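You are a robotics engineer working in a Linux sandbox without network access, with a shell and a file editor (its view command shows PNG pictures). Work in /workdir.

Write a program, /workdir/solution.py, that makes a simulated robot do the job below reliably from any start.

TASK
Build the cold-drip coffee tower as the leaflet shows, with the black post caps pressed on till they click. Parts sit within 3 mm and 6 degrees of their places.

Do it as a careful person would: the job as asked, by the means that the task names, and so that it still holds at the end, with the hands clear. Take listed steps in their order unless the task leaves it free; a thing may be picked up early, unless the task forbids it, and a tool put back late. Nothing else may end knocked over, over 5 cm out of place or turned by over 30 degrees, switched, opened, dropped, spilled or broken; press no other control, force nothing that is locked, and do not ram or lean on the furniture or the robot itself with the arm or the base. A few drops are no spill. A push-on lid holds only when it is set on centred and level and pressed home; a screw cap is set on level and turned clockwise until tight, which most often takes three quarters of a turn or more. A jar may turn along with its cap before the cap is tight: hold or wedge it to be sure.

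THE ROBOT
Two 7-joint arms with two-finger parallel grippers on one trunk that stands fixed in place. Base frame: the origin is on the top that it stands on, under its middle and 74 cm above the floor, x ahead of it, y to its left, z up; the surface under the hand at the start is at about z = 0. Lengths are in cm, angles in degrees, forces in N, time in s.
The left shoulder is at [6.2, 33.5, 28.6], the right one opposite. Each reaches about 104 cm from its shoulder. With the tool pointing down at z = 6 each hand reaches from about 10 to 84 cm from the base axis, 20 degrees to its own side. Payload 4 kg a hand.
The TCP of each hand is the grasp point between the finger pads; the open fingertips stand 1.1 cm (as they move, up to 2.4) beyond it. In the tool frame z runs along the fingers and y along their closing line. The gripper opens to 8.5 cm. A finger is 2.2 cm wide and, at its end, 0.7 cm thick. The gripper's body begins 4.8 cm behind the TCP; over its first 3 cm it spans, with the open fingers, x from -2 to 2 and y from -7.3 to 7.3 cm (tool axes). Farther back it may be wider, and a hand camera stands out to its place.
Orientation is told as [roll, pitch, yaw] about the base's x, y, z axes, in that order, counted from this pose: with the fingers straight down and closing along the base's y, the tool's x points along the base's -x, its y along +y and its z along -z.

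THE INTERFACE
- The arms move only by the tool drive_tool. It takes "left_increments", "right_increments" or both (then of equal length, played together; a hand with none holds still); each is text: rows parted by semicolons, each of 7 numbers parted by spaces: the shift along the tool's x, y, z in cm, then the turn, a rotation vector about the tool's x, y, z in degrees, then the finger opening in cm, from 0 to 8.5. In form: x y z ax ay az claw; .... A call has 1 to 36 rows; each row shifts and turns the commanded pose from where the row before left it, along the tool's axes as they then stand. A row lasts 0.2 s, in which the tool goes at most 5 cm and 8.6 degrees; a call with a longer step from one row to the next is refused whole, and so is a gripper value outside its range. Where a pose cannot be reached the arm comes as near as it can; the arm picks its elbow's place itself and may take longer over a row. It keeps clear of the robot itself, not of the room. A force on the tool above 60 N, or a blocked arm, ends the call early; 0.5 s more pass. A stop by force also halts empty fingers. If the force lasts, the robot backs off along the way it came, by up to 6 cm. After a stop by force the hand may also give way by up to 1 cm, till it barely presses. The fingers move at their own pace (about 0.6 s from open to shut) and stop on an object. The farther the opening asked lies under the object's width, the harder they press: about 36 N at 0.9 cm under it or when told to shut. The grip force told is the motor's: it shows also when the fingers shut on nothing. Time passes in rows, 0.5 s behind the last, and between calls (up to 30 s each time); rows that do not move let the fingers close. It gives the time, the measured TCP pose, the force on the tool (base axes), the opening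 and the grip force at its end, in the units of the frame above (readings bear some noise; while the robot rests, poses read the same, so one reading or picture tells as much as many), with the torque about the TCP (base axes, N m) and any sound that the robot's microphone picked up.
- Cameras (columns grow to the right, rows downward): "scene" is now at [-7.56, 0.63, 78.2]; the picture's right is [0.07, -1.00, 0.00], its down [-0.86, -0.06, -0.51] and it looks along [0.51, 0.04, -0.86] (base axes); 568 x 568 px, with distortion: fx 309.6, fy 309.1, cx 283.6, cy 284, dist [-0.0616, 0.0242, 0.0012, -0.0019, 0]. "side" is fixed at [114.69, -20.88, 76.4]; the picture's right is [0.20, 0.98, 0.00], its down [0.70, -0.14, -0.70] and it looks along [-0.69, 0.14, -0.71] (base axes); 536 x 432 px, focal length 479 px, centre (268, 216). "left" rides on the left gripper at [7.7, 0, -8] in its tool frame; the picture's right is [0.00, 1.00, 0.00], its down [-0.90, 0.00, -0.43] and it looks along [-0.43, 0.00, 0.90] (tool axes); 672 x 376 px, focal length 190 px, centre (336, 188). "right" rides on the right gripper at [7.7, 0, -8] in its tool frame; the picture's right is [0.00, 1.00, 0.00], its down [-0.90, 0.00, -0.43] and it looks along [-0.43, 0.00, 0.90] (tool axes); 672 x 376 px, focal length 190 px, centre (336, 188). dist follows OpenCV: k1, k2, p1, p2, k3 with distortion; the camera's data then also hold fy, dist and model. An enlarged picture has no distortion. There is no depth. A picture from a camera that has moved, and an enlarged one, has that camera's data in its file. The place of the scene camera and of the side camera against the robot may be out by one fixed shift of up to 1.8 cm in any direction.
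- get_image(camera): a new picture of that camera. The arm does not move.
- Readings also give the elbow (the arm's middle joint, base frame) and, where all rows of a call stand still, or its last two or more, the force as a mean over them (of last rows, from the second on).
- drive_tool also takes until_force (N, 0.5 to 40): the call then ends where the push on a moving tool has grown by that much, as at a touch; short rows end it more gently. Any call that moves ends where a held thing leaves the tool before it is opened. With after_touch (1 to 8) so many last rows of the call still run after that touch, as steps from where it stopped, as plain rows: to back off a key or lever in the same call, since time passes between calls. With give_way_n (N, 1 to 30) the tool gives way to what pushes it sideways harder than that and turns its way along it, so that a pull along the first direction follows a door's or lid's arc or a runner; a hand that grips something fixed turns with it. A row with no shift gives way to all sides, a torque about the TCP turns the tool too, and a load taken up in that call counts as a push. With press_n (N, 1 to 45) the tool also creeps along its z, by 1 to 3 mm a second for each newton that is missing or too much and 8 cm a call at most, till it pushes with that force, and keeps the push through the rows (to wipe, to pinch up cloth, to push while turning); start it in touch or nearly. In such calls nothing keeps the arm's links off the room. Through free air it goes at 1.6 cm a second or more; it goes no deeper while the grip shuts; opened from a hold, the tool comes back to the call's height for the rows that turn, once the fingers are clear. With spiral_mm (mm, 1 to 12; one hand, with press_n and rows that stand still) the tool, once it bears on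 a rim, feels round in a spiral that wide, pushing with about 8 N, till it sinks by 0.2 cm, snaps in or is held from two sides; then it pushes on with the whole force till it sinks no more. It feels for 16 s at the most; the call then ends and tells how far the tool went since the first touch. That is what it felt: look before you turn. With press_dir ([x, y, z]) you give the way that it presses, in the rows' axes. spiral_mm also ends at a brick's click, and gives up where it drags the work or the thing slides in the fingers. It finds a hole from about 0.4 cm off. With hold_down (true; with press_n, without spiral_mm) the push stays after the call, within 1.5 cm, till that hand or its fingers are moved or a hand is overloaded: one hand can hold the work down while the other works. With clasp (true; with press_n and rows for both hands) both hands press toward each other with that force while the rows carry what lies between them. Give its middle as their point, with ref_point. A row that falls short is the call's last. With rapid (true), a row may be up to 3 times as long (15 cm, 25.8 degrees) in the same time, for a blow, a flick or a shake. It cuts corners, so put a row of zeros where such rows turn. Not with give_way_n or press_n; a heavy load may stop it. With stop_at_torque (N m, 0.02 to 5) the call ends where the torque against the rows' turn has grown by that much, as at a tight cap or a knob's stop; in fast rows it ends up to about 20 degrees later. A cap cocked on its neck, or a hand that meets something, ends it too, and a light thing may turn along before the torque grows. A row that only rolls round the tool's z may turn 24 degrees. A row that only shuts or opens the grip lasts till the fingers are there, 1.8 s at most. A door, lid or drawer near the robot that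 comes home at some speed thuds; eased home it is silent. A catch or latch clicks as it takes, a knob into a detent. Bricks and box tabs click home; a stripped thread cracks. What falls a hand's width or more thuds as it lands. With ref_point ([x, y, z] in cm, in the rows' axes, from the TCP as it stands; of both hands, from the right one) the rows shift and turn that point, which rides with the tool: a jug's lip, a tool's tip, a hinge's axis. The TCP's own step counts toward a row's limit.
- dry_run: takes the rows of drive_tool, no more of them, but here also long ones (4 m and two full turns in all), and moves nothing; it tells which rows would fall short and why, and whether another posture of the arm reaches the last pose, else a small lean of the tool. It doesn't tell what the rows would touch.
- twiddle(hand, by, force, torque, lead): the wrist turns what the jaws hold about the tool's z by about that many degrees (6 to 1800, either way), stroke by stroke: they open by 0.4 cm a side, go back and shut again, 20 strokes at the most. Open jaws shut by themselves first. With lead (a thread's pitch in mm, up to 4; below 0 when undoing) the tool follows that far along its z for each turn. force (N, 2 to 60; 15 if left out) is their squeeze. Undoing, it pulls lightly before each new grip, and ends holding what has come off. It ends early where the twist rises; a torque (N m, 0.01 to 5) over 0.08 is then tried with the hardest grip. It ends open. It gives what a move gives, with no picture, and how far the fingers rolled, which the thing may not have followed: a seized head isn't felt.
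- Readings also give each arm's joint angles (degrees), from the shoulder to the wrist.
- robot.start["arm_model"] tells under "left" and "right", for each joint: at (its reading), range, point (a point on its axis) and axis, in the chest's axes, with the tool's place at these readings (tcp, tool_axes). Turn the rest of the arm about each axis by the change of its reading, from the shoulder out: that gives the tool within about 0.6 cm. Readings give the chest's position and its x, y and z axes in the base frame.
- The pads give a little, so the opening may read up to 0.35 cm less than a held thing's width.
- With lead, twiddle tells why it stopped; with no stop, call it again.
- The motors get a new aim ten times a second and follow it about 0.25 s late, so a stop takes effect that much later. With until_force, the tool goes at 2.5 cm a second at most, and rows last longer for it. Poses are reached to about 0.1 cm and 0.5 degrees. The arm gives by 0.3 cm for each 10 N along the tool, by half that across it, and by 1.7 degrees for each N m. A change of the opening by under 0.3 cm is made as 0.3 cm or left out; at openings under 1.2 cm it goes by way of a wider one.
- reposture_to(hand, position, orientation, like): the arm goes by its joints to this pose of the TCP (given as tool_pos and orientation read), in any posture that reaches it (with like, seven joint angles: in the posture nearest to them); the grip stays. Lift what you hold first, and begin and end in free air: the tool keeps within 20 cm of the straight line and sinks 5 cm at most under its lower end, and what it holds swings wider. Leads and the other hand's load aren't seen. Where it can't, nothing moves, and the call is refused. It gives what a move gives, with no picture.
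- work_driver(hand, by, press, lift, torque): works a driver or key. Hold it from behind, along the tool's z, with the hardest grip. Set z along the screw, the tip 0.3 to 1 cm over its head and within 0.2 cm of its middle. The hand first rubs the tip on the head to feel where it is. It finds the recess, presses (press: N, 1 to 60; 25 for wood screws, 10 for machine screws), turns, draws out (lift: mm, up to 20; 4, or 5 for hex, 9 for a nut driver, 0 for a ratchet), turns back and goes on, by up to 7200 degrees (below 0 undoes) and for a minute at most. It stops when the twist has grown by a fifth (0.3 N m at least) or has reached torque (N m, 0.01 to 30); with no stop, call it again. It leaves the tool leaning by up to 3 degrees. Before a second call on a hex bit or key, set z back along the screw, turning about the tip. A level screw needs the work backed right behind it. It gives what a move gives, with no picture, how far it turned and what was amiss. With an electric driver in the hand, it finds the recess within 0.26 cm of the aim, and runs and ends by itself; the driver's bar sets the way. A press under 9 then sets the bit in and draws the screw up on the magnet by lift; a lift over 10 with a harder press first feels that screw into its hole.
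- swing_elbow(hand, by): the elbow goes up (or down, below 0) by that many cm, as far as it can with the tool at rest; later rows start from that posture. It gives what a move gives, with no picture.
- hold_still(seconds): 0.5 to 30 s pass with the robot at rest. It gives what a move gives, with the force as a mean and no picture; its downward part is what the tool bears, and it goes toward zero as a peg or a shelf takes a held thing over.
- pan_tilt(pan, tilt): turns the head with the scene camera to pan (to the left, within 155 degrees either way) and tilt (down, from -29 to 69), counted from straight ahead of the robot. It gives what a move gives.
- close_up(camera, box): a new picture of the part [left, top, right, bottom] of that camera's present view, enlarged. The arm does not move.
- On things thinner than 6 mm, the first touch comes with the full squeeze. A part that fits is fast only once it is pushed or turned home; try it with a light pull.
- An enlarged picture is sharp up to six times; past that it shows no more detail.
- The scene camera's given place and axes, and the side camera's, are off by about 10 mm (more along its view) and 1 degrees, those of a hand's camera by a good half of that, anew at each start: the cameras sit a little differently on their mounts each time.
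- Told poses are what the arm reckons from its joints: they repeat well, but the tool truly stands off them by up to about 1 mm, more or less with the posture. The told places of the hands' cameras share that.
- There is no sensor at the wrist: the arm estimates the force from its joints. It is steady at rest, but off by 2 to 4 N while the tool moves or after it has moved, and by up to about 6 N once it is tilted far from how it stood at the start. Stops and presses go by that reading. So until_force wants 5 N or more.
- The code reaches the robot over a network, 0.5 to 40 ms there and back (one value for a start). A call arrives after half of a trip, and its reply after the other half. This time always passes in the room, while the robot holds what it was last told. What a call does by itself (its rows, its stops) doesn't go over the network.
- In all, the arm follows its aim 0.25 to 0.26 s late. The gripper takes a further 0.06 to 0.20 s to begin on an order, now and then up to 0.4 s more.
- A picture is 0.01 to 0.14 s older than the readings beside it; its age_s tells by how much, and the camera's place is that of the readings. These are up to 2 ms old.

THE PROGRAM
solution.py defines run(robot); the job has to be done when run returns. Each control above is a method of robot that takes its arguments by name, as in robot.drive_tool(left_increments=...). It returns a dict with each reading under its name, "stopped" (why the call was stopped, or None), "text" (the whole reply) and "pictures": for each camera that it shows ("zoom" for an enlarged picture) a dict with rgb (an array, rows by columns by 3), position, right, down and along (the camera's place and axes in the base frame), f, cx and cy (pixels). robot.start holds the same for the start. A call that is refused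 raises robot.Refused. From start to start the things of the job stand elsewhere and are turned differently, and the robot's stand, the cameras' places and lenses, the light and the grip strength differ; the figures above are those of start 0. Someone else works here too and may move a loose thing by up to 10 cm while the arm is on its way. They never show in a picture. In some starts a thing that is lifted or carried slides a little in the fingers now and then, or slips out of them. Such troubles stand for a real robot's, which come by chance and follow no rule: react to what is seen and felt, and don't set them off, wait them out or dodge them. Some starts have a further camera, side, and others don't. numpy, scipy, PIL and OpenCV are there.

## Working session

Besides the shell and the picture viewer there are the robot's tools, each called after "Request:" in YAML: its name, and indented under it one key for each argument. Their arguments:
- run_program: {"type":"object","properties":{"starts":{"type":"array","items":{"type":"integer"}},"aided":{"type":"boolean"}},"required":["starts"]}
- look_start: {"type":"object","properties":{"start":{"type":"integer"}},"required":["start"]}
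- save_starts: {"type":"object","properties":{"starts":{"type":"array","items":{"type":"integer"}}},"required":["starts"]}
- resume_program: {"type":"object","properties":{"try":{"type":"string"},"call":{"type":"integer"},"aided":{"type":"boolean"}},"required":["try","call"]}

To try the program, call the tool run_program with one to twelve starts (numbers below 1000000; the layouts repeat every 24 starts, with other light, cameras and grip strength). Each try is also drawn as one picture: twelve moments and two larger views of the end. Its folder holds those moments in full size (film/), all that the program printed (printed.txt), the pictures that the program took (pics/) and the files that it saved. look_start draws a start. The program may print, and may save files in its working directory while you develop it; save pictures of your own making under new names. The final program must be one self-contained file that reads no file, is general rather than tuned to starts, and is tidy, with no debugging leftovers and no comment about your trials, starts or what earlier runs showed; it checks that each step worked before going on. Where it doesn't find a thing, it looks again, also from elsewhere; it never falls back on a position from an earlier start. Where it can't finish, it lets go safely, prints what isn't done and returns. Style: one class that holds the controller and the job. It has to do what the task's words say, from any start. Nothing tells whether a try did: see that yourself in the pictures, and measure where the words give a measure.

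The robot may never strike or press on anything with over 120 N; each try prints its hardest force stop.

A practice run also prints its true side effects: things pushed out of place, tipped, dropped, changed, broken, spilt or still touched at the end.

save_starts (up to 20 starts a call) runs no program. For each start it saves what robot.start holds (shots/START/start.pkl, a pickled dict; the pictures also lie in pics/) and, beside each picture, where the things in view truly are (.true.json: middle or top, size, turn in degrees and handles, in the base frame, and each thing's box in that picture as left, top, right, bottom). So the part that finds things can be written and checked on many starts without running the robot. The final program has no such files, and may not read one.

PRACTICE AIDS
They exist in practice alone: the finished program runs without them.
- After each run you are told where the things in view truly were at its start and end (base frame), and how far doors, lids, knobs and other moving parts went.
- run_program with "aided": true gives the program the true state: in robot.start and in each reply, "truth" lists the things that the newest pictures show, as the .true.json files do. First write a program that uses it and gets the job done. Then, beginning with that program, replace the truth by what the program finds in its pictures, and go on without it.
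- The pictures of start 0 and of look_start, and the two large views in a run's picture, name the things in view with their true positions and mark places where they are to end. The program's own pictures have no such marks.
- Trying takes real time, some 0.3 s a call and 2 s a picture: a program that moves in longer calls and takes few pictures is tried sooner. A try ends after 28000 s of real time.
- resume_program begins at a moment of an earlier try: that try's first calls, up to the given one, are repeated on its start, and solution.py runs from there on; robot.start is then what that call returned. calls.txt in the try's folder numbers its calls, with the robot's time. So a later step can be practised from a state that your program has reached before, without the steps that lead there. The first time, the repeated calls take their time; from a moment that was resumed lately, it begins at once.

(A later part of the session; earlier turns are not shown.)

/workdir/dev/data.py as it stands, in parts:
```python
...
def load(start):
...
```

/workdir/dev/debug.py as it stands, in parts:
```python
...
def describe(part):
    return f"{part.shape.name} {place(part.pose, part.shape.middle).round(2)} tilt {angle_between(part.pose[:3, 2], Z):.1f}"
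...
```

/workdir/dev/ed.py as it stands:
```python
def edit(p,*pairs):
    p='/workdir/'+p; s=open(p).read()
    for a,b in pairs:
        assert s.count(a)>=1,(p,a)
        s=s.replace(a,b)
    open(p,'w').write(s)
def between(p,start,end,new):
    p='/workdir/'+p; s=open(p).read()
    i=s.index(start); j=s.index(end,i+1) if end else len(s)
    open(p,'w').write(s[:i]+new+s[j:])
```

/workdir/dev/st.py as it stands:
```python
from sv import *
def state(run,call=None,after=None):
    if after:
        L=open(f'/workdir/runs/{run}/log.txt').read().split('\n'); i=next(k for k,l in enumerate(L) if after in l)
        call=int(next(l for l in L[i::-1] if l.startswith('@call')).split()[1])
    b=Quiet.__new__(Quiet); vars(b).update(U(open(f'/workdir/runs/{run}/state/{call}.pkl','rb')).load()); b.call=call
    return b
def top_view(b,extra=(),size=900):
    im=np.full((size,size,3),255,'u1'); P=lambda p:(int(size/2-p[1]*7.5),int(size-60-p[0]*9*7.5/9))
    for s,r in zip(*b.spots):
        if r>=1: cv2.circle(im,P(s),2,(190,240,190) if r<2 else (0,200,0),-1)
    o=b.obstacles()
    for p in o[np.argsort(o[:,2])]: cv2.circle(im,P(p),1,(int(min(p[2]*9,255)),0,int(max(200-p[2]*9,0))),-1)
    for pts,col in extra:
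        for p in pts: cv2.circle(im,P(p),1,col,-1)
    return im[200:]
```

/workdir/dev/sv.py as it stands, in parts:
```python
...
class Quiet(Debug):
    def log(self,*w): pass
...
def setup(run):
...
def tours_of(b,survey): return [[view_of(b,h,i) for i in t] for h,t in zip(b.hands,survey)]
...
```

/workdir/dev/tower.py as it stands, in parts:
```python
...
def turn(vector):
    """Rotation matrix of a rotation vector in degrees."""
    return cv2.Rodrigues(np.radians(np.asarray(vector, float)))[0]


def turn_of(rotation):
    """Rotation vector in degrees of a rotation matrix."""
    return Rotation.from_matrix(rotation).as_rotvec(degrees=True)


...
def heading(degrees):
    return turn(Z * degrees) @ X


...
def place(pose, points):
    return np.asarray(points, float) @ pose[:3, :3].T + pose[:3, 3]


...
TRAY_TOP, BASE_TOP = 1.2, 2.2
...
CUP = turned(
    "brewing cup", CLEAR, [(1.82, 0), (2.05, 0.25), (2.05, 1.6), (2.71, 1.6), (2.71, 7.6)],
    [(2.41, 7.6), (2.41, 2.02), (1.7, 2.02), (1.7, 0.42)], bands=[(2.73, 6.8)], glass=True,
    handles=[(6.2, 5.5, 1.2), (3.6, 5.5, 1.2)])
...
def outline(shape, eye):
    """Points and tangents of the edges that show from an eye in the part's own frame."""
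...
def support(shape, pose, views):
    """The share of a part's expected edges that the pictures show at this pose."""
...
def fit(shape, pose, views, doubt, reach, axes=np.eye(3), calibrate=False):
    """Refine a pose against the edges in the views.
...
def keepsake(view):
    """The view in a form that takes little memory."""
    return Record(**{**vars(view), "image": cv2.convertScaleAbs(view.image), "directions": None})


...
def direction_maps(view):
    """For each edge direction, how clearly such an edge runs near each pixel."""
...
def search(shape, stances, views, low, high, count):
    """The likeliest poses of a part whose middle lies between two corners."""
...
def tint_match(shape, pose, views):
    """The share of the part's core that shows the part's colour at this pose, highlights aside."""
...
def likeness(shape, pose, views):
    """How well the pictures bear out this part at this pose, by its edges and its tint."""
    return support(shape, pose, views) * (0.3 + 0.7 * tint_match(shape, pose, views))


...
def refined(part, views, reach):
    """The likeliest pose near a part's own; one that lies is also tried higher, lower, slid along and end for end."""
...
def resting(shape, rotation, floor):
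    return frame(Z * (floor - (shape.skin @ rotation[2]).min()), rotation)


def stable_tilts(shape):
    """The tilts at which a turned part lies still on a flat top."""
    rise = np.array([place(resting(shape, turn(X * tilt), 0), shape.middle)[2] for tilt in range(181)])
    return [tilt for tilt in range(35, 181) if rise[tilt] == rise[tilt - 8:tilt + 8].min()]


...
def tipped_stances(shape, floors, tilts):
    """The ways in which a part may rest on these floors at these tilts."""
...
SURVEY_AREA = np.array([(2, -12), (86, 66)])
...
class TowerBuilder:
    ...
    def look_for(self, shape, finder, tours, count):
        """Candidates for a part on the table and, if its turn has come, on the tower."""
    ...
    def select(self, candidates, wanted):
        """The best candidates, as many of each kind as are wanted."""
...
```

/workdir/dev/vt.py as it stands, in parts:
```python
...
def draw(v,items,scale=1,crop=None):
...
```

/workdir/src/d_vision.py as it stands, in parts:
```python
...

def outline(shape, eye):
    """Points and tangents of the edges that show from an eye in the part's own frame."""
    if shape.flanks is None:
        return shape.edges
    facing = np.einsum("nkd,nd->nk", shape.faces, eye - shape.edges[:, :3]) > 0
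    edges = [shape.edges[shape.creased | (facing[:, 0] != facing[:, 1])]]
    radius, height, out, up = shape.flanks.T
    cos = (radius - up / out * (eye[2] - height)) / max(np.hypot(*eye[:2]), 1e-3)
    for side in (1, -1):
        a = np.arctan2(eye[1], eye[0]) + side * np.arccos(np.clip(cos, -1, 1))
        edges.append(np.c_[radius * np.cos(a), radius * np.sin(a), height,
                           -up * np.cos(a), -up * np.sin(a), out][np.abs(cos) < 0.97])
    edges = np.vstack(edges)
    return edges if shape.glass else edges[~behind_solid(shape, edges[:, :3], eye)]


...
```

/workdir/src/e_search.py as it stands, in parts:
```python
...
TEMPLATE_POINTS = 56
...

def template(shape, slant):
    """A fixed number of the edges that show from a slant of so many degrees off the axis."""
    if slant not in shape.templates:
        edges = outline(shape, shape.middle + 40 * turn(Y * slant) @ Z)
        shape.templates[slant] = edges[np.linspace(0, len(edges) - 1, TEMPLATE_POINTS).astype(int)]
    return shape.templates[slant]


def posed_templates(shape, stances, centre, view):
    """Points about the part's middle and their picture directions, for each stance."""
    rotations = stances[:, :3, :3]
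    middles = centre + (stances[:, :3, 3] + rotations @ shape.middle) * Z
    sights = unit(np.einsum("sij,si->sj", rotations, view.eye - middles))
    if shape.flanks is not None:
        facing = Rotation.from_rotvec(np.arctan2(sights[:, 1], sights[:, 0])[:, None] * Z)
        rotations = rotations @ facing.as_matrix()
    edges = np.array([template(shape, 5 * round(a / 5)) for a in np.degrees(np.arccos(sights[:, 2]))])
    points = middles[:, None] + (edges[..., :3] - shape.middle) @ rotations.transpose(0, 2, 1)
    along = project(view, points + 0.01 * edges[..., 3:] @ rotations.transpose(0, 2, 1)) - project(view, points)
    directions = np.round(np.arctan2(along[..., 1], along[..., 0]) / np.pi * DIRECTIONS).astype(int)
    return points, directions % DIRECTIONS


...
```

```bash
cd /workdir; n=$(grep -n "^short" runs/023_start5/log.txt | head -1| cut -d: -f1); sed -n "$((n+19)),$((n+50))p" runs/023_start5/log.txt | grep -v settle | cut -c1-200; grep -n "" runs/023_start5/calls.txt | sed -n '1280,1302p' | cut -c1-330
```

```text
chest position: [-0.01, -0.01, 28.58]
chest axes: [[1.0, 0.0, 0.0], [0.0, 1.0, 0.0], [0.0, 0.0, 1.0]]
head pan, tilt
SETBACK the left hand falls short 1646.5
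@call 1289 troubled True real 4032
short [44. 44. 38.] [102.  -11.7 133.1] t: 1648.8
left_tool_pos: [41.43, -16.19, 32.25]
left_orientation: [-3.5, -74.8, 33.8]
left_contact_force: [-2.6, 2.5, 1.4]
left_moment: [-0.22, 0.29, -0.4]
left_width: 3.85
left_grasp_force: 0.1
left_joint angles: [78.3, 57.8, -8.2, 52.7, 73.4, 107.4, 61.9]
left_elbow: [13.79, -1.69, 51.11]
left hand out of reach, approached as far as the arm can: row 1 (row 1: the arm would meet the other arm; short by 1.3 cm and 4.0 degrees)
right_tool_pos: [43.99, -43.86, 38.15]
right_orientation: [0.4, -0.1, 163.9]
right_contact_force: [0.5, 0.4, -1.0]
right_moment: [0.12, -0.09, -0.05]
right_width: 3.81
right_grasp_force: 0.0
right_joint angles: [-4.8, 11.0, 14.1, 80.6, -2.3, 88.8, 2.6]
right_elbow: [14.1, -34.21, 69.91]
left joints allow a turn about the tool's z of: [110.0, -40.0]
chest position: [-0.01, -0.01, 28.58]
chest axes: [[1.0, 0.0, 0.0], [0.0, 1.0, 0.0], [0.0, 0.0, 1.0]]
head pan, tilt: 
base [43.12 -7.45 -0.06] 0.25 old 0.25
stock 4 of 4 spots [85, 17, 0]
   S  post cap [ 46.42 -13.3   24.74] tilt 0.7 score 0.67 merit 0.67 rival 0.25
@call 1353 troubled False real 4111
post cap, right hand, t 1677.3 [0.6, 11.4, 21.8, 80.7, -4.2, 89.0, 5.0]
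1280:1280 1634.0 s drive_tool
1281:1281 1634.9 s drive_tool
1282:1282 1635.8 s drive_tool
1283:1283 1636.8 s drive_tool
1284:1284 1638.7 s drive_tool
1285:1285 1640.8 s drive_tool
1286:1286 1642.0 s drive_tool
1287:1287 1643.7 s drive_tool
1288:1288 1645.3 s drive_tool
1289:1289 1646.5 s drive_tool
1290:1290 1647.2 s drive_tool
1291:1291 1648.0 s drive_tool
1292:1292 1648.8 s drive_tool
1293:1293 1649.5 s drive_tool
1294:1294 1654.1 s reposture_to
1295:1295 1655.7 s drive_tool
1296:1296 1655.7 s close_up
1297:1297 1655.8 s close_up
1298:1298 1655.8 s close_up
1299:1299 1655.8 s close_up
1300:1300 1655.9 s close_up
1301:1301 1655.9 s close_up
1302:1302 1658.7 s drive_tool
```

```bash
cd /workdir; n=$(grep -n "^@call 1353" runs/023_start5/log.txt | head -1| cut -d: -f1); sed -n "$((n)),$((n+25))p" runs/023_start5/log.txt | grep -v settle | cut -c1-200; ls runs/023_start5/film runs/023_start5/dbg | tail -32 | tr '\n' ' '; grep "^13[5-9]" runs/023_start5/calls.txt | awk 'NF==4 && length($1)==4' | tr '\n' ';' | cut -c1-900
```

```text
@call 1353 troubled False real 4111
post cap, right hand, t 1677.3 [0.6, 11.4, 21.8, 80.7, -4.2, 89.0, 5.0]
   relocate 0.80 tint 0.95 [-0.03 -0.01 -0.01]
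   post cap [ 46.4  -13.3   24.72] tilt 0.5 cost 3.2 grip 0.0 pitch 0 lean 0
   confirm 0.74 [-0.02 -0.03  0.02]
   confirm 0.74 [-0.03 -0.03  0.03]
   grip 1.71 21.8 [2.2, 1.1, -0.9] [-0.01 -0.03  0.01]
   held 0.63 w 1.75 foot [-0.03  0.02 -0.03] turn [-0.  -0.1 -0. ]
   bearer maple shelf [42.79 -7.37 23.35] tilt 1.0 0.10 moved [-0.23  0.01  0.02]
SETBACK the maple shelf is not where it was 1718.3
@call 1369 troubled True real 4158
SETBACK the right hand finds no free way 1722.7
@call 1371 troubled True real 4168
   SOUND heard: pop, thud, thud ['heard']
base [43.16 -7.46 -0.  ] 0.16 old 0.16
@call 1431 troubled False real 4242
   bearer maple shelf [42.8  -7.53 23.32] tilt 2.4 0.13 moved [-0.21 -0.18 -0.01]
SETBACK the maple shelf is not where it was 1764.3
@call 1435 troubled True real 4258
SETBACK the right hand finds no free way 1771.5
@call 1437 troubled True real 4271
base [43.15 -7.46 -0.01] 0.18 old 0.18
@call 1495 troubled False real 4331
   bearer maple shelf [43.23 -7.63 23.32] tilt 1.8 0.07 moved [ 0.22 -0.27 -0.01]
SETBACK the maple shelf is not where it was 1808.8
@call 1499 troubled True real 4347
193_seat_mapleshelf.jpg 194_held_postcap.jpg 195_held_postcap.jpg 196_near_postcap.jpg 197_near_postcap.jpg 198_confirm_postcap.jpg 199_confirm_postcap.jpg 200_held_postcap.jpg 201_seat_mapleshelf.jpg 202_seat_mapleshelf.jpg 203_seat_mapleshelf.jpg 204_seat_mapleshelf.jpg 205_seat_mapleshelf.jpg 206_seat_mapleshelf.jpg 207_seat_mapleshelf.jpg 208_seat_mapleshelf.jpg 209_seat_mapleshelf.jpg 210_seat_mapleshelf.jpg  runs/023_start5/film: 00_0s.png 01_48s.png 02_123s.png 03_174s.png 04_280s.png 05_467s.png 06_700s.png 07_1092s.png 08_1256s.png 09_1440s.png 10_1699s.png 11_1939s.png 1350 1675.7 s close_up;1351 1675.7 s close_up;1352 1677.3 s drive_tool;1353 1699.4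 s get_image;1354 1703.0 s drive_tool;1355 1703.0 s close_up;1356 1704.5 s drive_tool;1357 1704.6 s close_up;1358 1706.4 s drive_tool;1359 1706.5 s close_up;1360 1708.8 s drive_tool;1361 1708.9 s close_up;1362 1710.2 s drive_tool;1363 1711.8 s drive_tool;1364 1712.7 s drive_tool;1365 1712.7 s close_up;1366 1715.9 s drive_tool;1367 1715.9 s close_up;1368 1718.3 s drive_tool;1369 1718.4 s close_up;1370 1719.9 s drive_tool;1371 1722.7 s drive_tool;1372 1726.4 s drive_tool;1373 1726.5 s close_up;1374 1726.5 s close_up;1375 1726.5 s close_up;1376 1726.6 s close_up;1377 1726.7 s close_up;1378 1726.7 s close_up;1379 1729.6 s drive_tool;1380 1729.7 s close_up;1381 1729.7 s close_up;1382 1729.8 s close_up;1383 1729.8 s close_up;1384 1729.8 s close_up;1385 1729.9 s close_up;1386 1732.3 s drive_tool;1387 1732.3 s clos
```

```bash
cd /workdir; n=$(grep -n "DROP funnel lid" runs/023_start18/log.txt | cut -d: -f1); sed -n "$((n)),$((n+62))p" runs/023_start18/log.txt | grep -v "settle\|confirm" | cut -c1-200; echo ======; n=$(grep -n "DROP brass dripper" runs/023_start3/log.txt | cut -d: -f1); sed -n "$((n)),$((n+22))p" runs/023_start3/log.txt | grep -v "settle\|confirm" | cut -c1-200
```

```text
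DROP funnel lid [59. 14. 39.] width 0.0
SETBACK practice drop 1537.5
@call 1288 troubled True real 2564
base [42.99 -1.35 -0.08] 0.26 old 0.29
stock 1 of 1 spots [145, 45, 12]
   S  funnel lid [62.29 18.66  2.81] tilt 179.8 score 0.63 merit 0.57 rival 0.25
@call 1349 troubled False real 2629
   relocate 0.80 tint 0.99 [-0.09  0.13 -0.03]
drag funnel lid [62.19 18.79  2.78] tilt 179.7 [-2.7  3.   0. ] lean 0
SETBACK no funnel lid is in sight and reach 1597.7
@call 1358 troubled True real 2651
base [43.01 -1.33 -0.11] 0.27 old 0.28
stock 1 of 1 spots [119, 22, 2]
   S  funnel lid [61.23 19.72  2.79] tilt 140.2 score 0.46 merit 0.41 rival 0.22
@call 1419 troubled False real 2718
funnel lid, right hand, t 1626.2 [12.4, 12.2, 37.5, 81.4, -7.6, 89.0, 8.5]
   relocate 0.74 tint 0.94 [ 0.11 -0.1   0.08]
   funnel lid [61.36 19.62  2.87] tilt 140.0 cost 28.6 grip 10.4 pitch 90 lean 56
   grip 5.96 27.9 [-0.5, 3.4, 2.2] [-0.02  0.03 -0.02]
   held 0.70 w 5.96 foot [-0.04  0.02  0.  ] turn [ 0.   0.1 -0. ]
   bearer water funnel [43.14 -1.34 28.4 ] tilt 0.2 0.84 moved [ 0.05 -0.1  -0.01]
   held 0.55 w 5.91 foot [-0.02  0.1  -0.18] turn [-0.   0.3  0.1]
   held 0.55 w 5.91 foot [ 0.   -0.03 -0.02] turn [-0.  -0.  -0.1]
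   touch at [ 0.1  -0.08  1.32] [1.5, 3.3, 3.6] lean 91
   held 0.43 w 5.91 foot [ 0.02  0.04 -0.01] turn [ 0.  -0.   0.1]
   pressing [43.14 -2.52 33.53] [3.1, 2.8, 14.9]
   pressed to {} [ 0.11 -0.04  1.25] [2.7, 2.3, 6.9]
   held 0.44 w 5.91 foot [-0.   -0.    0.01] turn [-0.  -0.2 -0.1]
   SPIRAL ['the right tool went since the first touch: [0.08, 0.02, -0.07]']
   pressing [43.24 -2.45 33.53] [2.6, 1.9, 9.9]
   pressed to {'spiral_mm': 4} [0.16 0.06 1.24] [2.0, 2.2, 5.5]
   held 0.46 w 5.91 foot [-0.02 -0.01 -0.03] turn [ 0. -0. -0.]
   bearer water funnel [42.88 -1.29 28.4 ] tilt 0.2 0.85 moved [-0.26  0.04  0.  ]
   held 0.54 w 5.91 foot [ 0.03 -0.01  0.03] turn [ 0.   0.2 -0. ]
   held 0.55 w 5.91 foot [-0.04  0.02 -0.02] turn [-0.  -0.1 -0. ]
   touch at [-0.14  0.05  1.39] [1.6, 2.9, 5.2] lean 91
   held 0.41 w 5.91 foot [ 0.02 -0.    0.03] turn [-0.  -0.2 -0. ]
   pressing [42.37 -2.2  33.51] [-2.0, 2.9, 24.8]
   pressed to {} [-0.28  0.18  1.28] [-0.7, 1.4, 12.0]
   held 0.49 w 5.91 foot [-0.   -0.02  0.01] turn [ 0.  -0.1 -0.1]
   SPIRAL ['the right tool went since the first touch: [-0.04, 0.01, -0.02]']
   pressing [42.46 -2.22 33.59] [0.1, 3.3, 8.9]
   pressed to {'spiral_mm': 4} [-0.19  0.16  1.31] [0.0, 3.2, 4.7]
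   held 0.47 w 5.91 foot [ 0.02  0.   -0.03] turn [-0.  -0.1  0.2]
SETBACK the funnel lid does not go into its seat 1755.5
@call 1474 troubled True real 3083
base [43.03 -1.33 -0.05] 0.24 old 0.22
@call 1536 troubled False real 3146
SETBACK the funnel lid cannot be seated from this grip 1792.9
@call 1536 troubled True real 3146
   held 0.75 w 5.91 foot [ 0.01 -0.08  0.02] turn [ 0.   0.  -0.2]
   set down funnel lid [61.37 19.68  2.88] tilt 139.7 [-0.8, 2.8, 2.9]
   relocate 0.72 tint 0.93 [ 0.03  0.02 -0.05]
======
DROP brass dripper [36. -5. 36.] width 0.0
SETBACK practice drop 1059.2
@call 887 troubled True real 2444
base [43.68 -1.67 -0.04] 0.33 old 0.33
stock 3 of 3 spots [118, 37, 8]
   S  brass dripper [37.03 10.4   1.99] tilt 179.8 score 0.66 merit 0.59 rival 0.24
@call 948 troubled False real 2646
   relocate 0.73 tint 0.91 [-0.05 -0.04  0.03]
drag brass dripper [36.97 10.34  2.02] tilt 179.3 [0.4 4.  0. ] lean 0
SETBACK no brass dripper is in sight and reach 1139.3
@call 957 troubled True real 2684
base [43.71 -1.65  0.01] 0.33 old 0.32
stock 3 of 3 spots [105, 24, 5]
   S  brass dripper [37.2  11.32  1.98] tilt 179.3 score 0.58 merit 0.52 rival 0.26
@call 1018 troubled False real 2924
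   relocate 0.85 tint 0.89 [-0.01 -0.02 -0.  ]
drag brass dripper [37.17 11.33  1.97] tilt 179.6 [0.4 4.  0. ] lean 0
SETBACK no brass dripper is in sight and reach 1224.5
@call 1027 troubled True real 2959
base [43.66 -1.67 -0.03] 0.34 old 0.33
stock 3 of 3 spots [113, 38, 9]
   S  brass dripper [37.2  11.35  2.03] tilt 179.7 score 0.62 merit 0.56 rival 0.28
@call 1092 troubled False real 3074
```

```bash
cd /workdir; for r in 023_start4 023_start5 023_start3 023_start8; do echo "== $r"; grep "DROP\|   S \|shift to\|SETBACK\|met at\|set down\|drag" runs/$r/log.txt | cut -c1-190 | awk '/DROP post cap/ && r=="023_start5" {exit} /DROP brass dripper/ && r=="023_start3" {exit} /DROP steel/ && r=="023_start8" {c=1} {if(c) c++; if (c>6) exit; print}' r=$r; done
```

```text
== 023_start4
   S  funnel lid [66.29 34.89  2.61] tilt 29.2 score 0.66 merit 0.59 rival 0.29
DROP walnut post [ 45. -21.  28.] width 0.0
SETBACK practice drop 191.1
   S  post cap [ 44.03 -22.69   2.19] tilt 2.0 score 0.64 merit 0.64 rival 0.28
   S  funnel lid [66.29 34.87  2.57] tilt 29.1 score 0.65 merit 0.59 rival 0.22
   S  post cap [ 43.44 -29.77   2.2 ] tilt 0.7 score 0.59 merit 0.59 rival 0.28
   S MISSING walnut post [([46.3, -30.8, 2.2], 90), ([44.5, -40.5, 7.8], 0), ([44.5, -35.0, 7.8], 0)]
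SETBACK no walnut post is in sight and reach 326.5
   S  funnel lid [66.28 34.86  2.6 ] tilt 29.1 score 0.66 merit 0.59 rival 0.21
   S  post cap [ 44.06 -22.69   2.24] tilt 2.3 score 0.56 merit 0.56 rival 0.25
   S  post cap [ 43.5  -29.76   2.25] tilt 2.4 score 0.50 merit 0.50 rival 0.25
   S BAD walnut post [ 46.64 -30.72   1.53] tilt 87.6 score 0.28 merit 0.25 rival 0.22 [([46.3, -30.8, 2.2], 90), ([39.8, -10.7, 7.5], 0), ([51.2, -11.8, 7.5], 0)]
shift to walnut post [61.    1.    2.19] tilt 90.0
   set down walnut post [61.04  1.06  1.04] tilt 90.1 [-2.4, -0.8, 4.2]
SETBACK stopped in row 7 (right hand): the held thing left the tool; the commanded pose is now the measured one 489.9
   S  walnut shelf [ 59.45 -41.73   2.52] tilt 0.3 score 0.82 merit 0.82 rival 0.17
   S  post cap [ 43.35 -29.77   2.26] tilt 1.8 score 0.67 merit 0.67 rival 0.26
   S  post cap [ 44.02 -22.69   2.2 ] tilt 3.1 score 0.63 merit 0.63 rival 0.26
   S  funnel lid [66.31 34.89  2.58] tilt 29.1 score 0.63 merit 0.56 rival 0.21
SETBACK stopped in row 14 (right hand): the held thing left the tool; the commanded pose is now the measured one 564.1
   S  walnut shelf [ 54.87 -14.84   2.41] tilt 16.8 score 0.75 merit 0.68 rival 0.19
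   S  post cap [ 43.42 -29.77   2.21] tilt 0.4 score 0.66 merit 0.66 rival 0.25
   S  post cap [ 44.   -22.68   2.2 ] tilt 2.3 score 0.63 merit 0.63 rival 0.25
   S  funnel lid [66.29 34.88  2.57] tilt 28.9 score 0.64 merit 0.58 rival 0.25
DROP post cap [44. -9. 30.] width 0.0
SETBACK practice drop 911.6
   S  post cap [ 44.01 -22.69   2.18] tilt 2.4 score 0.64 merit 0.64 rival 0.27
   S  funnel lid [66.29 34.88  2.61] tilt 29.1 score 0.66 merit 0.60 rival 0.22
   S  post cap [ 44.96 -15.37   3.26] tilt 2.6 score 0.42 merit 0.42 rival 0.27
DROP brass dripper [54. 11. 36.] width 0.0
SETBACK practice drop 1116.2
   S  funnel lid [66.28 34.88  2.56] tilt 29.0 score 0.66 merit 0.60 rival 0.22
   S  brass dripper [57.13 17.65  2.58] tilt 56.7 score 0.64 merit 0.58 rival 0.19
== 023_start5
   S  carafe [38.76  9.43  4.76] tilt 14.9 score 0.55 merit 0.49 rival 0.27
   S  walnut post [ 44.57 -40.57   7.9 ] tilt 0.3 score 0.47 merit 0.36 rival 0.19
DROP walnut post [33. -3. 27.] width 0.0
SETBACK practice drop 190.0
   S  walnut post [30.25 -1.9   1.17] tilt 89.6 score 0.46 merit 0.41 rival 0.20
drag walnut post [30.36 -2.06  1.08] tilt 90.0 [2.  3.5 0. ] lean 0
SETBACK no walnut post is in sight and reach 355.0
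   S  walnut post [32.38  1.33  1.  ] tilt 89.5 score 0.42 merit 0.38 rival 0.23
shift to walnut post [29.   32.5   2.19] tilt 90.0
   met at [ 0.11 -0.03 -1.76] [-0.7, 0.9, -1.2]
SETBACK the fingers met something at the walnut post 437.0
   S BAD walnut post [26.61  7.4   6.44] tilt 166.7 score 0.37 merit 0.33 rival 0.32 [([32.4, 1.3, 1.0], 90), ([36.6, -7.1, 7.5], 0), ([46.3, -13.2, 7.5], 0)]
shift to walnut post [51.   15.    2.19] tilt 90.0
SETBACK the walnut post has gone from its place 523.5
   S  walnut post [32.42  1.3   1.06] tilt 89.3 score 0.49 merit 0.31 rival 0.25
shift to walnut post [27.   32.    2.19] tilt 90.0
   set down walnut post [27.02 31.97  1.13] tilt 89.9 [-1.4, 0.7, 1.5]
DROP brewing cup [47. 15. 25.] width 0.0
SETBACK practice drop 764.5
   S BAD brewing cup [ 63.31 -37.23   2.78] tilt 91.1 score 0.28 merit 0.20 rival 0.24 [([49.9, 31.4, 3.9], 90)]
SETBACK the brewing cup has gone from its place 829.4
   S BAD brewing cup [30.21 -4.69  4.1 ] tilt 86.5 score 0.30 merit 0.22 rival 0.24 [([49.9, 31.4, 3.9], 90)]
shift to brewing cup [39.5  30.    3.89] tilt 90.0
SETBACK the brewing cup has gone from its place 910.4
   S  brewing cup [49.92 31.39  3.96] tilt 89.2 score 0.35 merit 0.32 rival 0.23
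DROP brass post [ 37. -11.  27.] width 0.0
SETBACK practice drop 1134.7
   S BAD brass post [68.46 18.6   7.43] tilt 6.3 score 0.43 merit 0.40 rival 0.28 [([46.6, -1.8, 18.7], 0), ([41.0, -13.7, 8.0], 25), ([38.0, -32.3, 6.6], 0)]
SETBACK the brass post has gone from its place 1239.8
   S  brass post [ 41.09 -13.76   7.95] tilt 25.1 score 0.46 merit 0.41 rival 0.35
== 023_start3
DROP brewing cup [48. 23. 25.] width 0.0
SETBACK practice drop 335.4
   S BAD brewing cup [ 63.73 -42.44   2.75] tilt 91.2 score 0.27 merit 0.16 rival 0.23 [([55.7, 29.2, 4.0], 90)]
SETBACK the brewing cup has gone from its place 396.3
   S BAD brewing cup [29.49  1.48  2.44] tilt 88.0 score 0.28 merit 0.18 rival 0.24 [([55.7, 29.2, 4.0], 90)]
SETBACK no brewing cup is in sight and reach 424.9
   S  brewing cup [55.71 29.26  4.01] tilt 89.5 score 0.41 merit 0.37 rival 0.23
   met at [-0.    0.06 -0.91] [0.0, 2.1, 1.3]
DROP steel filter [40.  1. 30.] width 0.0
SETBACK practice drop 592.7
   S  steel filter [32.46 17.24  4.13] tilt 21.3 score 0.44 merit 0.39 rival 0.24
DROP brass post [46. -8. 26.] width 0.0
SETBACK practice drop 794.7
   S  brass post [53.77 -9.8   5.94] tilt 0.1 score 0.62 merit 0.62 rival 0.31
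== 023_start8
   S  funnel lid [66.78 41.07  2.38] tilt 25.7 score 0.51 merit 0.46 rival 0.22
SETBACK the carafe is not in the fingers 140.4
   S  funnel lid [66.8  41.05  2.45] tilt 25.8 score 0.51 merit 0.46 rival 0.23
DROP carafe [44. 14. 14.] width 0.0
SETBACK practice drop 217.9
   S  carafe [40.8  18.78  4.64] tilt 13.5 score 0.52 merit 0.47 rival 0.20
   S  funnel lid [66.78 41.04  2.49] tilt 25.4 score 0.52 merit 0.47 rival 0.23
DROP walnut post [45. -8. 27.] width 0.0
SETBACK practice drop 333.8
   S  post cap [38.34 -5.27  1.13] tilt 7.5 score 0.48 merit 0.48 rival 0.24
   S  funnel lid [66.78 41.05  2.41] tilt 25.7 score 0.48 merit 0.44 rival 0.18
   S  walnut post [43.7  -8.7   1.63] tilt 98.2 score 0.47 merit 0.42 rival 0.18
   S  post cap [ 27.45 -18.54   0.96] tilt 4.7 score 0.40 merit 0.40 rival 0.24
shift to walnut post [61.    6.5   2.19] tilt 90.0
   set down walnut post [60.96  6.51  1.01] tilt 90.0 [0.2, 0.3, 1.4]
SETBACK the walnut shelf is not in the fingers 580.9
   S  post cap [38.36 -5.26  1.13] tilt 8.0 score 0.47 merit 0.47 rival 0.28
   S  funnel lid [66.78 41.05  2.42] tilt 25.7 score 0.49 merit 0.44 rival 0.19
   S  post cap [ 27.46 -18.53   0.94] tilt 5.4 score 0.44 merit 0.44 rival 0.28
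DROP steel filter [43. 10. 31.] width 0.0
SETBACK practice drop 736.4
   S  post cap [38.35 -5.26  1.12] tilt 6.8 score 0.47 merit 0.47 rival 0.23
   S  funnel lid [66.79 41.06  2.44] tilt 25.7 score 0.48 merit 0.43 rival 0.19
   S  post cap [ 27.45 -18.54   0.94] tilt 5.8 score 0.42 merit 0.42 rival 0.23
```

```bash
cd /workdir; grep -B7 "no free way" runs/023_start18/log.txt | grep -v "settle\|confirm" | cut -c1-170 | head -24; echo ===; grep -B6 "no free way" runs/023_start8/log.txt | cut -c1-170; grep -h -B2 "not in the fingers" runs/023_start18/log.txt runs/023_start8/log.txt | cut -c1-150
```

```text
base [43.   -1.34 -0.05] 0.23 old 0.27
stock 1 of 1 spots [139, 43, 10]
   S  funnel lid [61.26 19.79  2.86] tilt 140.9 score 0.52 merit 0.47 rival 0.28
@call 1608 troubled False real 3252
funnel lid, left hand, t 1850.8 [-10.0, 11.1, 8.2, 80.7, -1.6, 88.4, 2.1]
   relocate 0.72 tint 0.93 [0.06 0.06 0.03]
   funnel lid [61.32 19.84  2.9 ] tilt 140.8 cost 29.8 grip 10.4 pitch 90 lean 57
SETBACK the left hand finds no free way 1892.0
--
   held 0.63 w 5.96 foot [-0.07  0.05  0.  ] turn [-0.   0.3  0.2]
SETBACK the funnel lid cannot be seated from this grip 2175.6
@call 1816 troubled True real 3898
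base [43.01 -1.38 -0.05] 0.26 old 0.23
@call 1878 troubled False real 3959
SETBACK the funnel lid cannot be seated from this grip 2206.7
@call 1878 troubled True real 3959
SETBACK the left hand finds no free way 2206.7
===
   S  funnel lid [66.81 41.03  2.48] tilt 25.3 score 0.50 merit 0.45 rival 0.18
   S  post cap [ 27.7  -18.38   0.87] tilt 96.9 score 0.48 merit 0.43 rival 0.25
   S BAD steel filter [ 7.01 17.68  2.96] tilt 98.7 score 0.31 merit 0.23 rival 0.24 [([70.4, -23.5, -72.5], 104)]
@call 1129 troubled False real 3728
shift to steel filter [41.   36.    4.82] tilt 0.0
steel filter, right hand, t 1339.2 [16.1, 12.8, 42.5, 81.5, -8.6, 89.4, 9.6]
SETBACK the right hand finds no free way 1339.2
SETBACK stopped in row 5 (right hand): the held thing left the tool; the commanded pose is now the measured one 219.1
@call 176 troubled True real 503
SETBACK the carafe is not in the fingers 229.3
--
   grip 1.77 28.5 [-0.5, -0.1, 2.4] [-0.05  0.01  0.01]
DROP walnut shelf [ 58. -42.  10.] width 0.0
SETBACK the walnut shelf is not in the fingers 551.8
--
   grip 1.24 28.1 [-1.3, 0.9, 0.3] [ 0.05  0.04 -0.04]
stopped: stopped in row 3 (left hand): the held thing left the tool; the commanded pose is now the measured one
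SETBACK the steel filter is not in the fingers 823.7
--
   grip 4.0 27.3 [-0.7, 1.8, 1.8] [ 0.02  0.03 -0.02]
DROP brass dripper [56. 25. 11.] width 0.0
SETBACK the brass dripper is not in the fingers 1392.9
--
   held 0.09 w 1.09 foot [-0.01 -0.01  0.06] turn [-0.1 -0.5 -0. ]
   bearer base [44.42  6.14  1.29] tilt 0.2 0.72 moved [ 0.04 -0.13 -0.01]
SETBACK the carafe is not in the fingers 140.4
--
   grip 1.76 35.5 [0.3, -0.6, 2.2] [ 0.05 -0.02 -0.05]
stopped: stopped in row 5 (right hand): the held thing left the tool; the commanded pose is now the measured one
SETBACK the walnut shelf is not in the fingers 580.9
```

```bash
cd /workdir/dev; cp -r ../src src_v3; cat > g11.py <<'E'
from st import *
import sys
def fresh_edges(view, earlier):
    old = min(earlier, key=lambda other: np.linalg.norm(other.eye - view.eye))
    print('   eye gap',np.linalg.norm(old.eye-view.eye).round(2),np.linalg.norm(turn_of(old.axes@view.axes.T)).round(2),end=';')
    if np.linalg.norm(old.eye - view.eye) > 1: return
    def lens(v): return np.array([[v.f, 0, v.centre[0]], [0, v.f, v.centre[1]], [0, 0, 1]]) @ v.axes @ np.c_[X, Y, -v.eye]
    image = cv2.warpPerspective(old.image, lens(view) @ np.linalg.inv(lens(old)), tuple(view.size), borderMode=cv2.BORDER_REPLICATE).astype(np.float32)
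    before = direction_maps(Record(**{**vars(view), "image": image, "directions": None}))
    view.directions = [cv2.addWeighted(now, 1, then, -1, 128) for now, then in zip(direction_maps(view), before)]
for run,msg,k,shape,true in [('023_start5','DROP brewing cup',5,CUP,(49.9,31.4,3.9)),('023_start3','DROP brewing cup',1,CUP,(55.7,29.2,4)),('023_start4','DROP walnut post',1,WALNUT_POST,(46.3,-30.8,2.2)),('023_start5','DROP brass post',8,BRASS_POST,(41,-13.7,8))]:
    L=open(f'/workdir/runs/{run}/log.txt').read().split('\n'); i=next(k for k,l in enumerate(L) if msg in l); call=int(next(l for l in L[i:] if l.startswith('@call')).split()[1])
    b=state(run,call); b.first_views=pickle.load(open(f'/workdir/runs/{run}/state/first.pk','rb')); b0,S=setup(run)
    T=tours_of(b,S[k]) if False else tours_of(b0,S[k]); first=[keepsake(v) for t in tours_of(b0,S[0]) for v in t]; b.first_views=first
    for mode in ('plain','fresh'):
        if mode=='fresh':
            for v in T[0]+T[1]: fresh_edges(v,first)
            print()
        for finder,n in ((find_at_rest,14),(find_propped,7)):
            t=time.time(); c=b.select(b.look_for(shape,finder,T,n),{shape.name:4})
            print(run,mode,finder.__name__,f'{time.time()-t:.0f}s',[(f"{np.linalg.norm(place(p.pose,shape.middle)-true):.1f}",f'{p.merit:.2f}') for p in c],flush=True)
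E
timeout 570 python3 g11.py
```

```text
023_start5 plain find_at_rest 12s [('69.6', '0.20'), ('67.7', '0.18'), ('74.8', '0.16')]
023_start5 plain find_propped 11s [('69.6', '0.20'), ('75.1', '0.11'), ('72.6', '0.11')]
   eye gap 0.18 0.56;   eye gap 0.19 0.4;   eye gap 0.18 0.47;   eye gap 0.16 0.15;   eye gap 0.12 0.33;   eye gap 0.2 0.51;   eye gap 0.1 0.16;   eye gap 0.15 0.4;
023_start5 fresh find_at_rest 10s [('70.1', '0.10')]
023_start5 fresh find_propped 11s []
023_start3 plain find_at_rest 10s [('72.1', '0.16'), ('13.5', '0.15')]
023_start3 plain find_propped 9s []
   eye gap 0.16 0.63;   eye gap 0.35 0.56;   eye gap 0.2 0.27;   eye gap 0.17 0.33;   eye gap 0.21 0.41;   eye gap 0.24 0.2;   eye gap 0.05 0.57;   eye gap 0.28 0.19;
023_start3 fresh find_at_rest 9s []
023_start3 fresh find_propped 10s []
023_start4 plain find_at_rest 6s [('7.2', '0.57'), ('11.4', '0.52')]
023_start4 plain find_propped 15s [('6.5', '0.39'), ('11.4', '0.36')]
   eye gap 0.15 0.38;   eye gap 0.26 0.49;   eye gap 0.08 0.29;   eye gap 0.2 0.63;   eye gap 0.29 0.54;   eye gap 0.19 0.59;   eye gap 0.29 0.42;   eye gap 0.16 0.32;
023_start4 fresh find_at_rest 5s []
023_start4 fresh find_propped 15s []
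023_start5 plain find_at_rest 6s [('19.0', '0.56'), ('42.4', '0.40'), ('41.2', '0.28'), ('38.5', '0.24')]
023_start5 plain find_propped 15s [('34.2', '0.36'), ('1.8', '0.34'), ('19.1', '0.22'), ('31.2', '0.18')]
   eye gap 0.1 0.42;   eye gap 0.21 0.23;   eye gap 0.07 0.41;   eye gap 0.06 0.29;   eye gap 0.21 0.43;   eye gap 0.21 0.58;   eye gap 0.15 0.41;   eye gap 0.14 0.29;
023_start5 fresh find_at_rest 5s [('28.3', '0.38')]
023_start5 fresh find_propped 14s [('1.8', '0.34')]
```

```bash
cd /workdir/dev; cat > g12.py <<'E'
from st import *
ims=[]
for run,k,shape,true in [('023_start5',5,CUP,(49.9,31.4,3.9)),('023_start3',1,CUP,(55.7,29.2,4)),('023_start4',1,WALNUT_POST,(46.3,-30.8,2.2))]:
    b0,S=setup(run); pose=None
    for f in sorted(glob.glob(f'/workdir/runs/{run}/state/*.pkl'),key=lambda f:int(os.path.basename(f)[:-4])):
        for p in U(open(f,'rb')).load()['loose']:
            if p.shape is shape and np.linalg.norm(place(p.pose,shape.middle)-true)<1 and pose is None: pose=p.pose
    for kk in (k,k+1,k+2):
        V=tours_of(b0,S[kk])[int(true[1]<0)]; q=refined(Record(shape=shape,pose=pose),V,1)
        print(run,kk,describe(Record(shape=shape,pose=q)),[round(support(shape,q,[v]),2) for v in V],'tint',round(tint_match(shape,q,V),2),'like',round(likeness(shape,q,V),2),'first',round(likeness(shape,q,tours_of(b0,S[0])[int(true[1]<0)]),2))
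        if kk==k: ims.append(np.hstack([cv2.resize(draw(v,[(shape,q)] if i%2 else [],2,(np.array(true),9)),(250,250)) for i,v in enumerate(V)]))
cv2.imwrite('/workdir/pics/m1.png',np.vstack(ims)[...,::-1])
E
timeout 570 python3 g12.py
```

```text
023_start5 5 brewing cup [49.86 31.39  3.99] tilt 89.6 [np.float64(0.31), np.float64(0.28), np.float64(0.43), np.float64(0.27)] tint 1.0 like 0.33 first 0.06
023_start5 6 brewing cup [49.84 31.36  4.  ] tilt 90.1 [np.float64(0.36), np.float64(0.25), np.float64(0.43), np.float64(0.28)] tint 1.0 like 0.32 first 0.06
023_start5 7 brewing cup [49.92 31.39  3.96] tilt 89.2 [np.float64(0.34), np.float64(0.32), np.float64(0.43), np.float64(0.32)] tint 1.0 like 0.35 first 0.05
023_start3 1 brewing cup [55.72 29.27  4.  ] tilt 89.4 [np.float64(0.41), np.float64(0.36), np.float64(0.46), np.float64(0.4)] tint 1.0 like 0.41 first 0.03
023_start3 2 brewing cup [55.71 29.27  4.04] tilt 89.9 [np.float64(0.41), np.float64(0.24), 0.0, np.float64(0.4)] tint 1.0 like 0.35 first 0.02
023_start3 3 brewing cup [55.71 29.26  4.01] tilt 89.5 [np.float64(0.4), np.float64(0.36), np.float64(0.47), np.float64(0.41)] tint 1.0 like 0.41 first 0.02
023_start4 1 walnut post [ 46.26 -30.84   2.22] tilt 89.7 [np.float64(0.31), np.float64(0.4), np.float64(0.46), np.float64(0.39)] tint 0.98 like 0.4 first 0.02
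023_start4 2 walnut post [ 46.64 -30.72   1.53] tilt 87.6 [np.float64(0.25), np.float64(0.34), np.float64(0.32), np.float64(0.26)] tint 0.8 like 0.27 first 0.02
023_start4 3 walnut post [ 47.99 -34.02   2.54] tilt 97.2 [np.float64(0.04), np.float64(0.09), np.float64(0.06), np.float64(0.05)] tint 0.11 like 0.02 first 0.03
```

View /workdir/pics/m1.png

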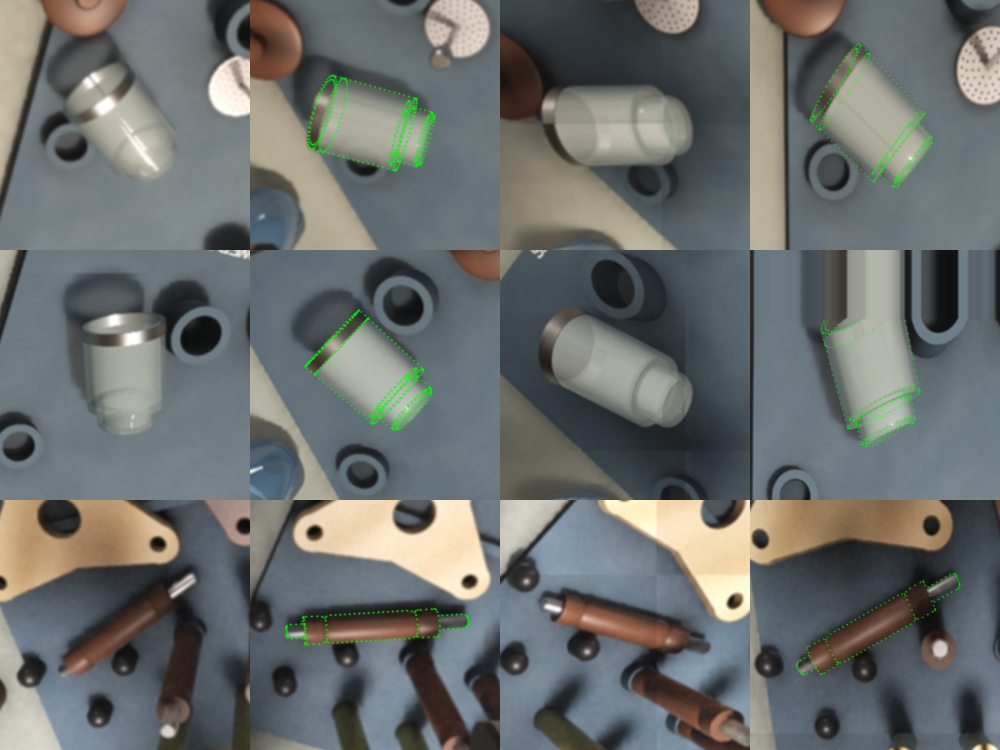

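```bash
cd /workdir/dev; cat > g13.py <<'E'
from st import *
for run,k,shape,true in [('023_start5',5,CUP,(49.9,31.4,3.9)),('023_start3',1,CUP,(55.7,29.2,4)),('023_start4',1,WALNUT_POST,(46.3,-30.8,2.2))]:
    b0,S=setup(run); V=tours_of(b0,S[k])[int(true[1]<0)]; side=np.sign(true[1])
    st=tipped_stances(shape,(0,TRAY_TOP),{90,*stable_tilts(shape)}); print(run,len(st),stable_tilts(shape))
    lo,hi=np.sort(SURVEY_AREA*(1,side),0)
    P=search(shape,st,V,lo,hi,14)
    for i,p in enumerate(P):
        d=np.linalg.norm(place(p,shape.middle)-true)
        q=fit(shape,p,V,(0.5,0.5,0.5,6,6,6),0.45)
        if d<5:
            r=refined(Record(shape=shape,pose=q),V,2.5)
            print('  rank',i,describe(Record(shape=shape,pose=p)),p[:3,2].round(2),'->',describe(Record(shape=shape,pose=q)),f'{likeness(shape,q,V):.2f} refined {likeness(shape,r,V):.2f}',r[:3,2].round(2))
    print('  all',[round(likeness(shape,fit(shape,p,V,(0.5,0.5,0.5,6,6,6),0.45),V),2).item() for p in P])
    P=search(shape,st,V,np.array(true[:2])-3,np.array(true[:2])+3,3)
    for p in P: print('  local',describe(Record(shape=shape,pose=p)),p[:3,2].round(2),f'{likeness(shape,fit(shape,p,V,(0.5,0.5,0.5,6,6,6),0.45),V):.2f}')
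E
timeout 570 python3 g13.py
```

```text
023_start5 50 [90, 180]
  rank 8 brewing cup [51.   30.7   3.89] tilt 90.0 [ 0.71 -0.71  0.  ] -> brewing cup [51.01 30.49  3.68] tilt 91.5 0.12 refined 0.17 [ 0.8  -0.6  -0.04]
  rank 13 brewing cup [54.15 28.95  3.89] tilt 90.0 [ 0.71 -0.71  0.  ] -> brewing cup [54.13 29.04  3.75] tilt 90.0 0.13 refined 0.17 [-0.71  0.7  -0.05]
  all [0.13, 0.21, 0.24, 0.18, 0.16, 0.16, 0.17, 0.2, 0.12, 0.17, 0.14, 0.18, 0.18, 0.13]
  local brewing cup [51.1  31.55  2.69] tilt 90.0 [-0.71  0.71 -0.  ] 0.15
  local brewing cup [52.85 28.4   3.89] tilt 90.0 [ 0.71 -0.71  0.  ] 0.16
  local brewing cup [46.9  33.3   3.89] tilt 90.0 [-0.87  0.5   0.  ] 0.12
023_start3 50 [90, 180]
  rank 2 brewing cup [56.6  28.95  3.89] tilt 90.0 [-0.5   0.87 -0.  ] -> brewing cup [56.8  29.07  3.72] tilt 90.0 0.16 refined 0.17 [-0.5   0.86  0.02]
  all [0.22, 0.13, 0.16, 0.11, 0.14, 0.15, 0.13, 0.13, 0.12, 0.13, 0.16, 0.14, 0.13, 0.21]
  local brewing cup [56.9  29.    3.89] tilt 90.0 [-0.5   0.87 -0.  ] 0.16
  local brewing cup [58.65 26.2   3.89] tilt 90.0 [ 0.5  -0.87  0.  ] 0.12
  local brewing cup [57.6  26.2   2.69] tilt 90.0 [ 0.5  -0.87  0.  ] 0.11
023_start4 66 [90]
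  rank 0 walnut post [ 46.45 -30.65   2.19] tilt 90.0 [ 0.37 -0.93  0.  ] -> walnut post [ 46.47 -30.74   2.15] tilt 89.0 0.25 refined 0.40 [ 0.41 -0.91  0.01]
  rank 6 walnut post [ 45.4  -27.85   1.  ] tilt 90.0 [-0.28  0.96  0.  ] -> walnut post [ 45.28 -27.97   1.18] tilt 92.9 0.15 refined 0.23 [ 0.35 -0.94 -0.  ]
  all [0.25, 0.2, 0.17, 0.22, 0.17, 0.2, 0.15, 0.19, 0.16, 0.13, 0.13, 0.25, 0.2, 0.2]
  local walnut post [ 46.45 -30.65   2.19] tilt 90.0 [ 0.37 -0.93  0.  ] 0.25
  local walnut post [ 45.05 -28.2    0.99] tilt 90.0 [-0.46  0.89  0.  ] 0.17
  local walnut post [ 47.85 -33.1    1.  ] tilt 90.0 [ 0.54 -0.84  0.  ] 0.11
```

```bash
cd /workdir/dev; cat > g13.py <<'E'
from st import *
import tower
def stances(shape,floors,tilt,count): return np.array([resting(shape, turn(heading(360 * k / count) * tilt), f) for k in range(count) for f in floors])
for run,k,shape,true in [('023_start5',5,CUP,(49.9,31.4,3.9)),('023_start3',1,CUP,(55.7,29.2,4))]:
    b0,S=setup(run); V=tours_of(b0,S[k])[int(true[1]<0)]; side=np.sign(true[1])
    lo,hi=np.sort(SURVEY_AREA*(1,side),0)
    for n,pts in ((24,56),(48,56),(24,112),(48,112)):
        tower.TEMPLATE_POINTS=pts; shape.templates.clear(); t=time.time()
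        P=search(shape,stances(shape,(0,TRAY_TOP),90,n),V,lo,hi,14); out=[]
        for i,p in enumerate(P):
            d=np.linalg.norm(place(p,shape.middle)-true)
            if d<2:
                q=fit(shape,p,V,(0.5,0.5,0.5,6,6,6),0.45); q2=fit(shape,q,V,(0.5,0.5,0.5,6,6,6),0.45)
                out.append((i,round(float(d),1),p[:2,2].round(2).tolist(),round(float(likeness(shape,q,V)),2),round(float(likeness(shape,q2,V)),2)))
        print(run,n,pts,f'{time.time()-t:.0f}s',out)
    e=outline(CUP,CUP.middle+40*X); print(len(e),Counter(e[:,2].round(1).tolist()).most_common(12))
E
timeout 570 python3 g13.py
```

```text
023_start5 24 56 1s [(6, 1.3, [0.71, -0.71], 0.12, 0.13)]
023_start5 48 56 1s [(10, 1.3, [0.71, -0.71], 0.12, 0.13)]
023_start5 24 112 1s [(4, 1.6, [-0.71, 0.71], 0.15, 0.15)]
023_start5 48 112 1s []
439 [(7.6, 91), (1.6, 84), (2.0, 73), (6.8, 49), (0.2, 36), (0.0, 32), (0.4, 32), (0.1, 2), (0.8, 2), (1.1, 2), (1.4, 2), (1.8, 2)]
023_start3 24 56 1s [(1, 0.9, [-0.5, 0.87], 0.16, 0.16)]
023_start3 48 56 1s [(0, 0.5, [0.38, -0.92], 0.17, 0.17), (1, 1.3, [-0.38, 0.92], 0.15, 0.15)]
023_start3 24 112 1s [(2, 1.6, [-0.5, 0.87], 0.14, 0.15), (3, 2.0, [0.5, -0.87], 0.15, 0.14)]
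023_start3 48 112 1s [(0, 0.2, [0.92, 0.38], 0.42, 0.42)]
439 [(7.6, 91), (1.6, 84), (2.0, 73), (6.8, 49), (0.2, 36), (0.0, 32), (0.4, 32), (0.1, 2), (0.8, 2), (1.1, 2), (1.4, 2), (1.8, 2)]
```

```bash
cd /workdir/dev; python3 - <<'E'
from ed import *
between('src/e_search.py','def template(shape, slant):','def posed_templates','''def template(shape, slant):
    """A fixed number of points, evenly spread over the edges that show from so many degrees off the axis."""
    if slant not in shape.templates:
        sight = turn(Y * slant) @ Z
        edges = outline(shape, shape.middle + 40 * sight, through_glass=slant < 55)
        lengths = np.cumsum(np.linalg.norm(np.cross(edges[:, 3:], sight), axis=1))
        shape.templates[slant] = edges[np.searchsorted(lengths, np.linspace(0, lengths[-1], TEMPLATE_POINTS))]
    return shape.templates[slant]


''')
edit('src/d_vision.py',('def outline(shape, eye):','def outline(shape, eye, through_glass=True):'),
('return edges if shape.glass else edges[~behind','return edges if shape.glass and through_glass else edges[~behind'))
E
sed -i 's/((24,56),(48,56),(24,112),(48,112))/((24,56),(36,56),(48,56))/' g13.py; timeout 570 python3 g13.py | grep -v "^439"
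```

```text
023_start5 24 56 1s [(0, 0.1, [0.5, 0.87], 0.33, 0.33)]
023_start5 36 56 1s [(0, 0.1, [0.64, 0.77], 0.33, 0.33), (2, 2.0, [0.77, -0.64], 0.18, 0.18)]
023_start5 48 56 1s [(0, 0.1, [0.61, 0.79], 0.33, 0.33), (2, 1.9, [0.79, -0.61], 0.17, 0.17)]
023_start3 24 56 1s [(0, 0.3, [0.97, 0.26], 0.42, 0.42)]
023_start3 36 56 1s [(0, 0.2, [0.94, 0.34], 0.41, 0.41), (1, 1.8, [-0.94, -0.34], 0.24, 0.24)]
023_start3 48 56 1s [(0, 0.2, [0.92, 0.38], 0.42, 0.42), (1, 1.8, [-0.92, -0.38], 0.24, 0.24)]
```

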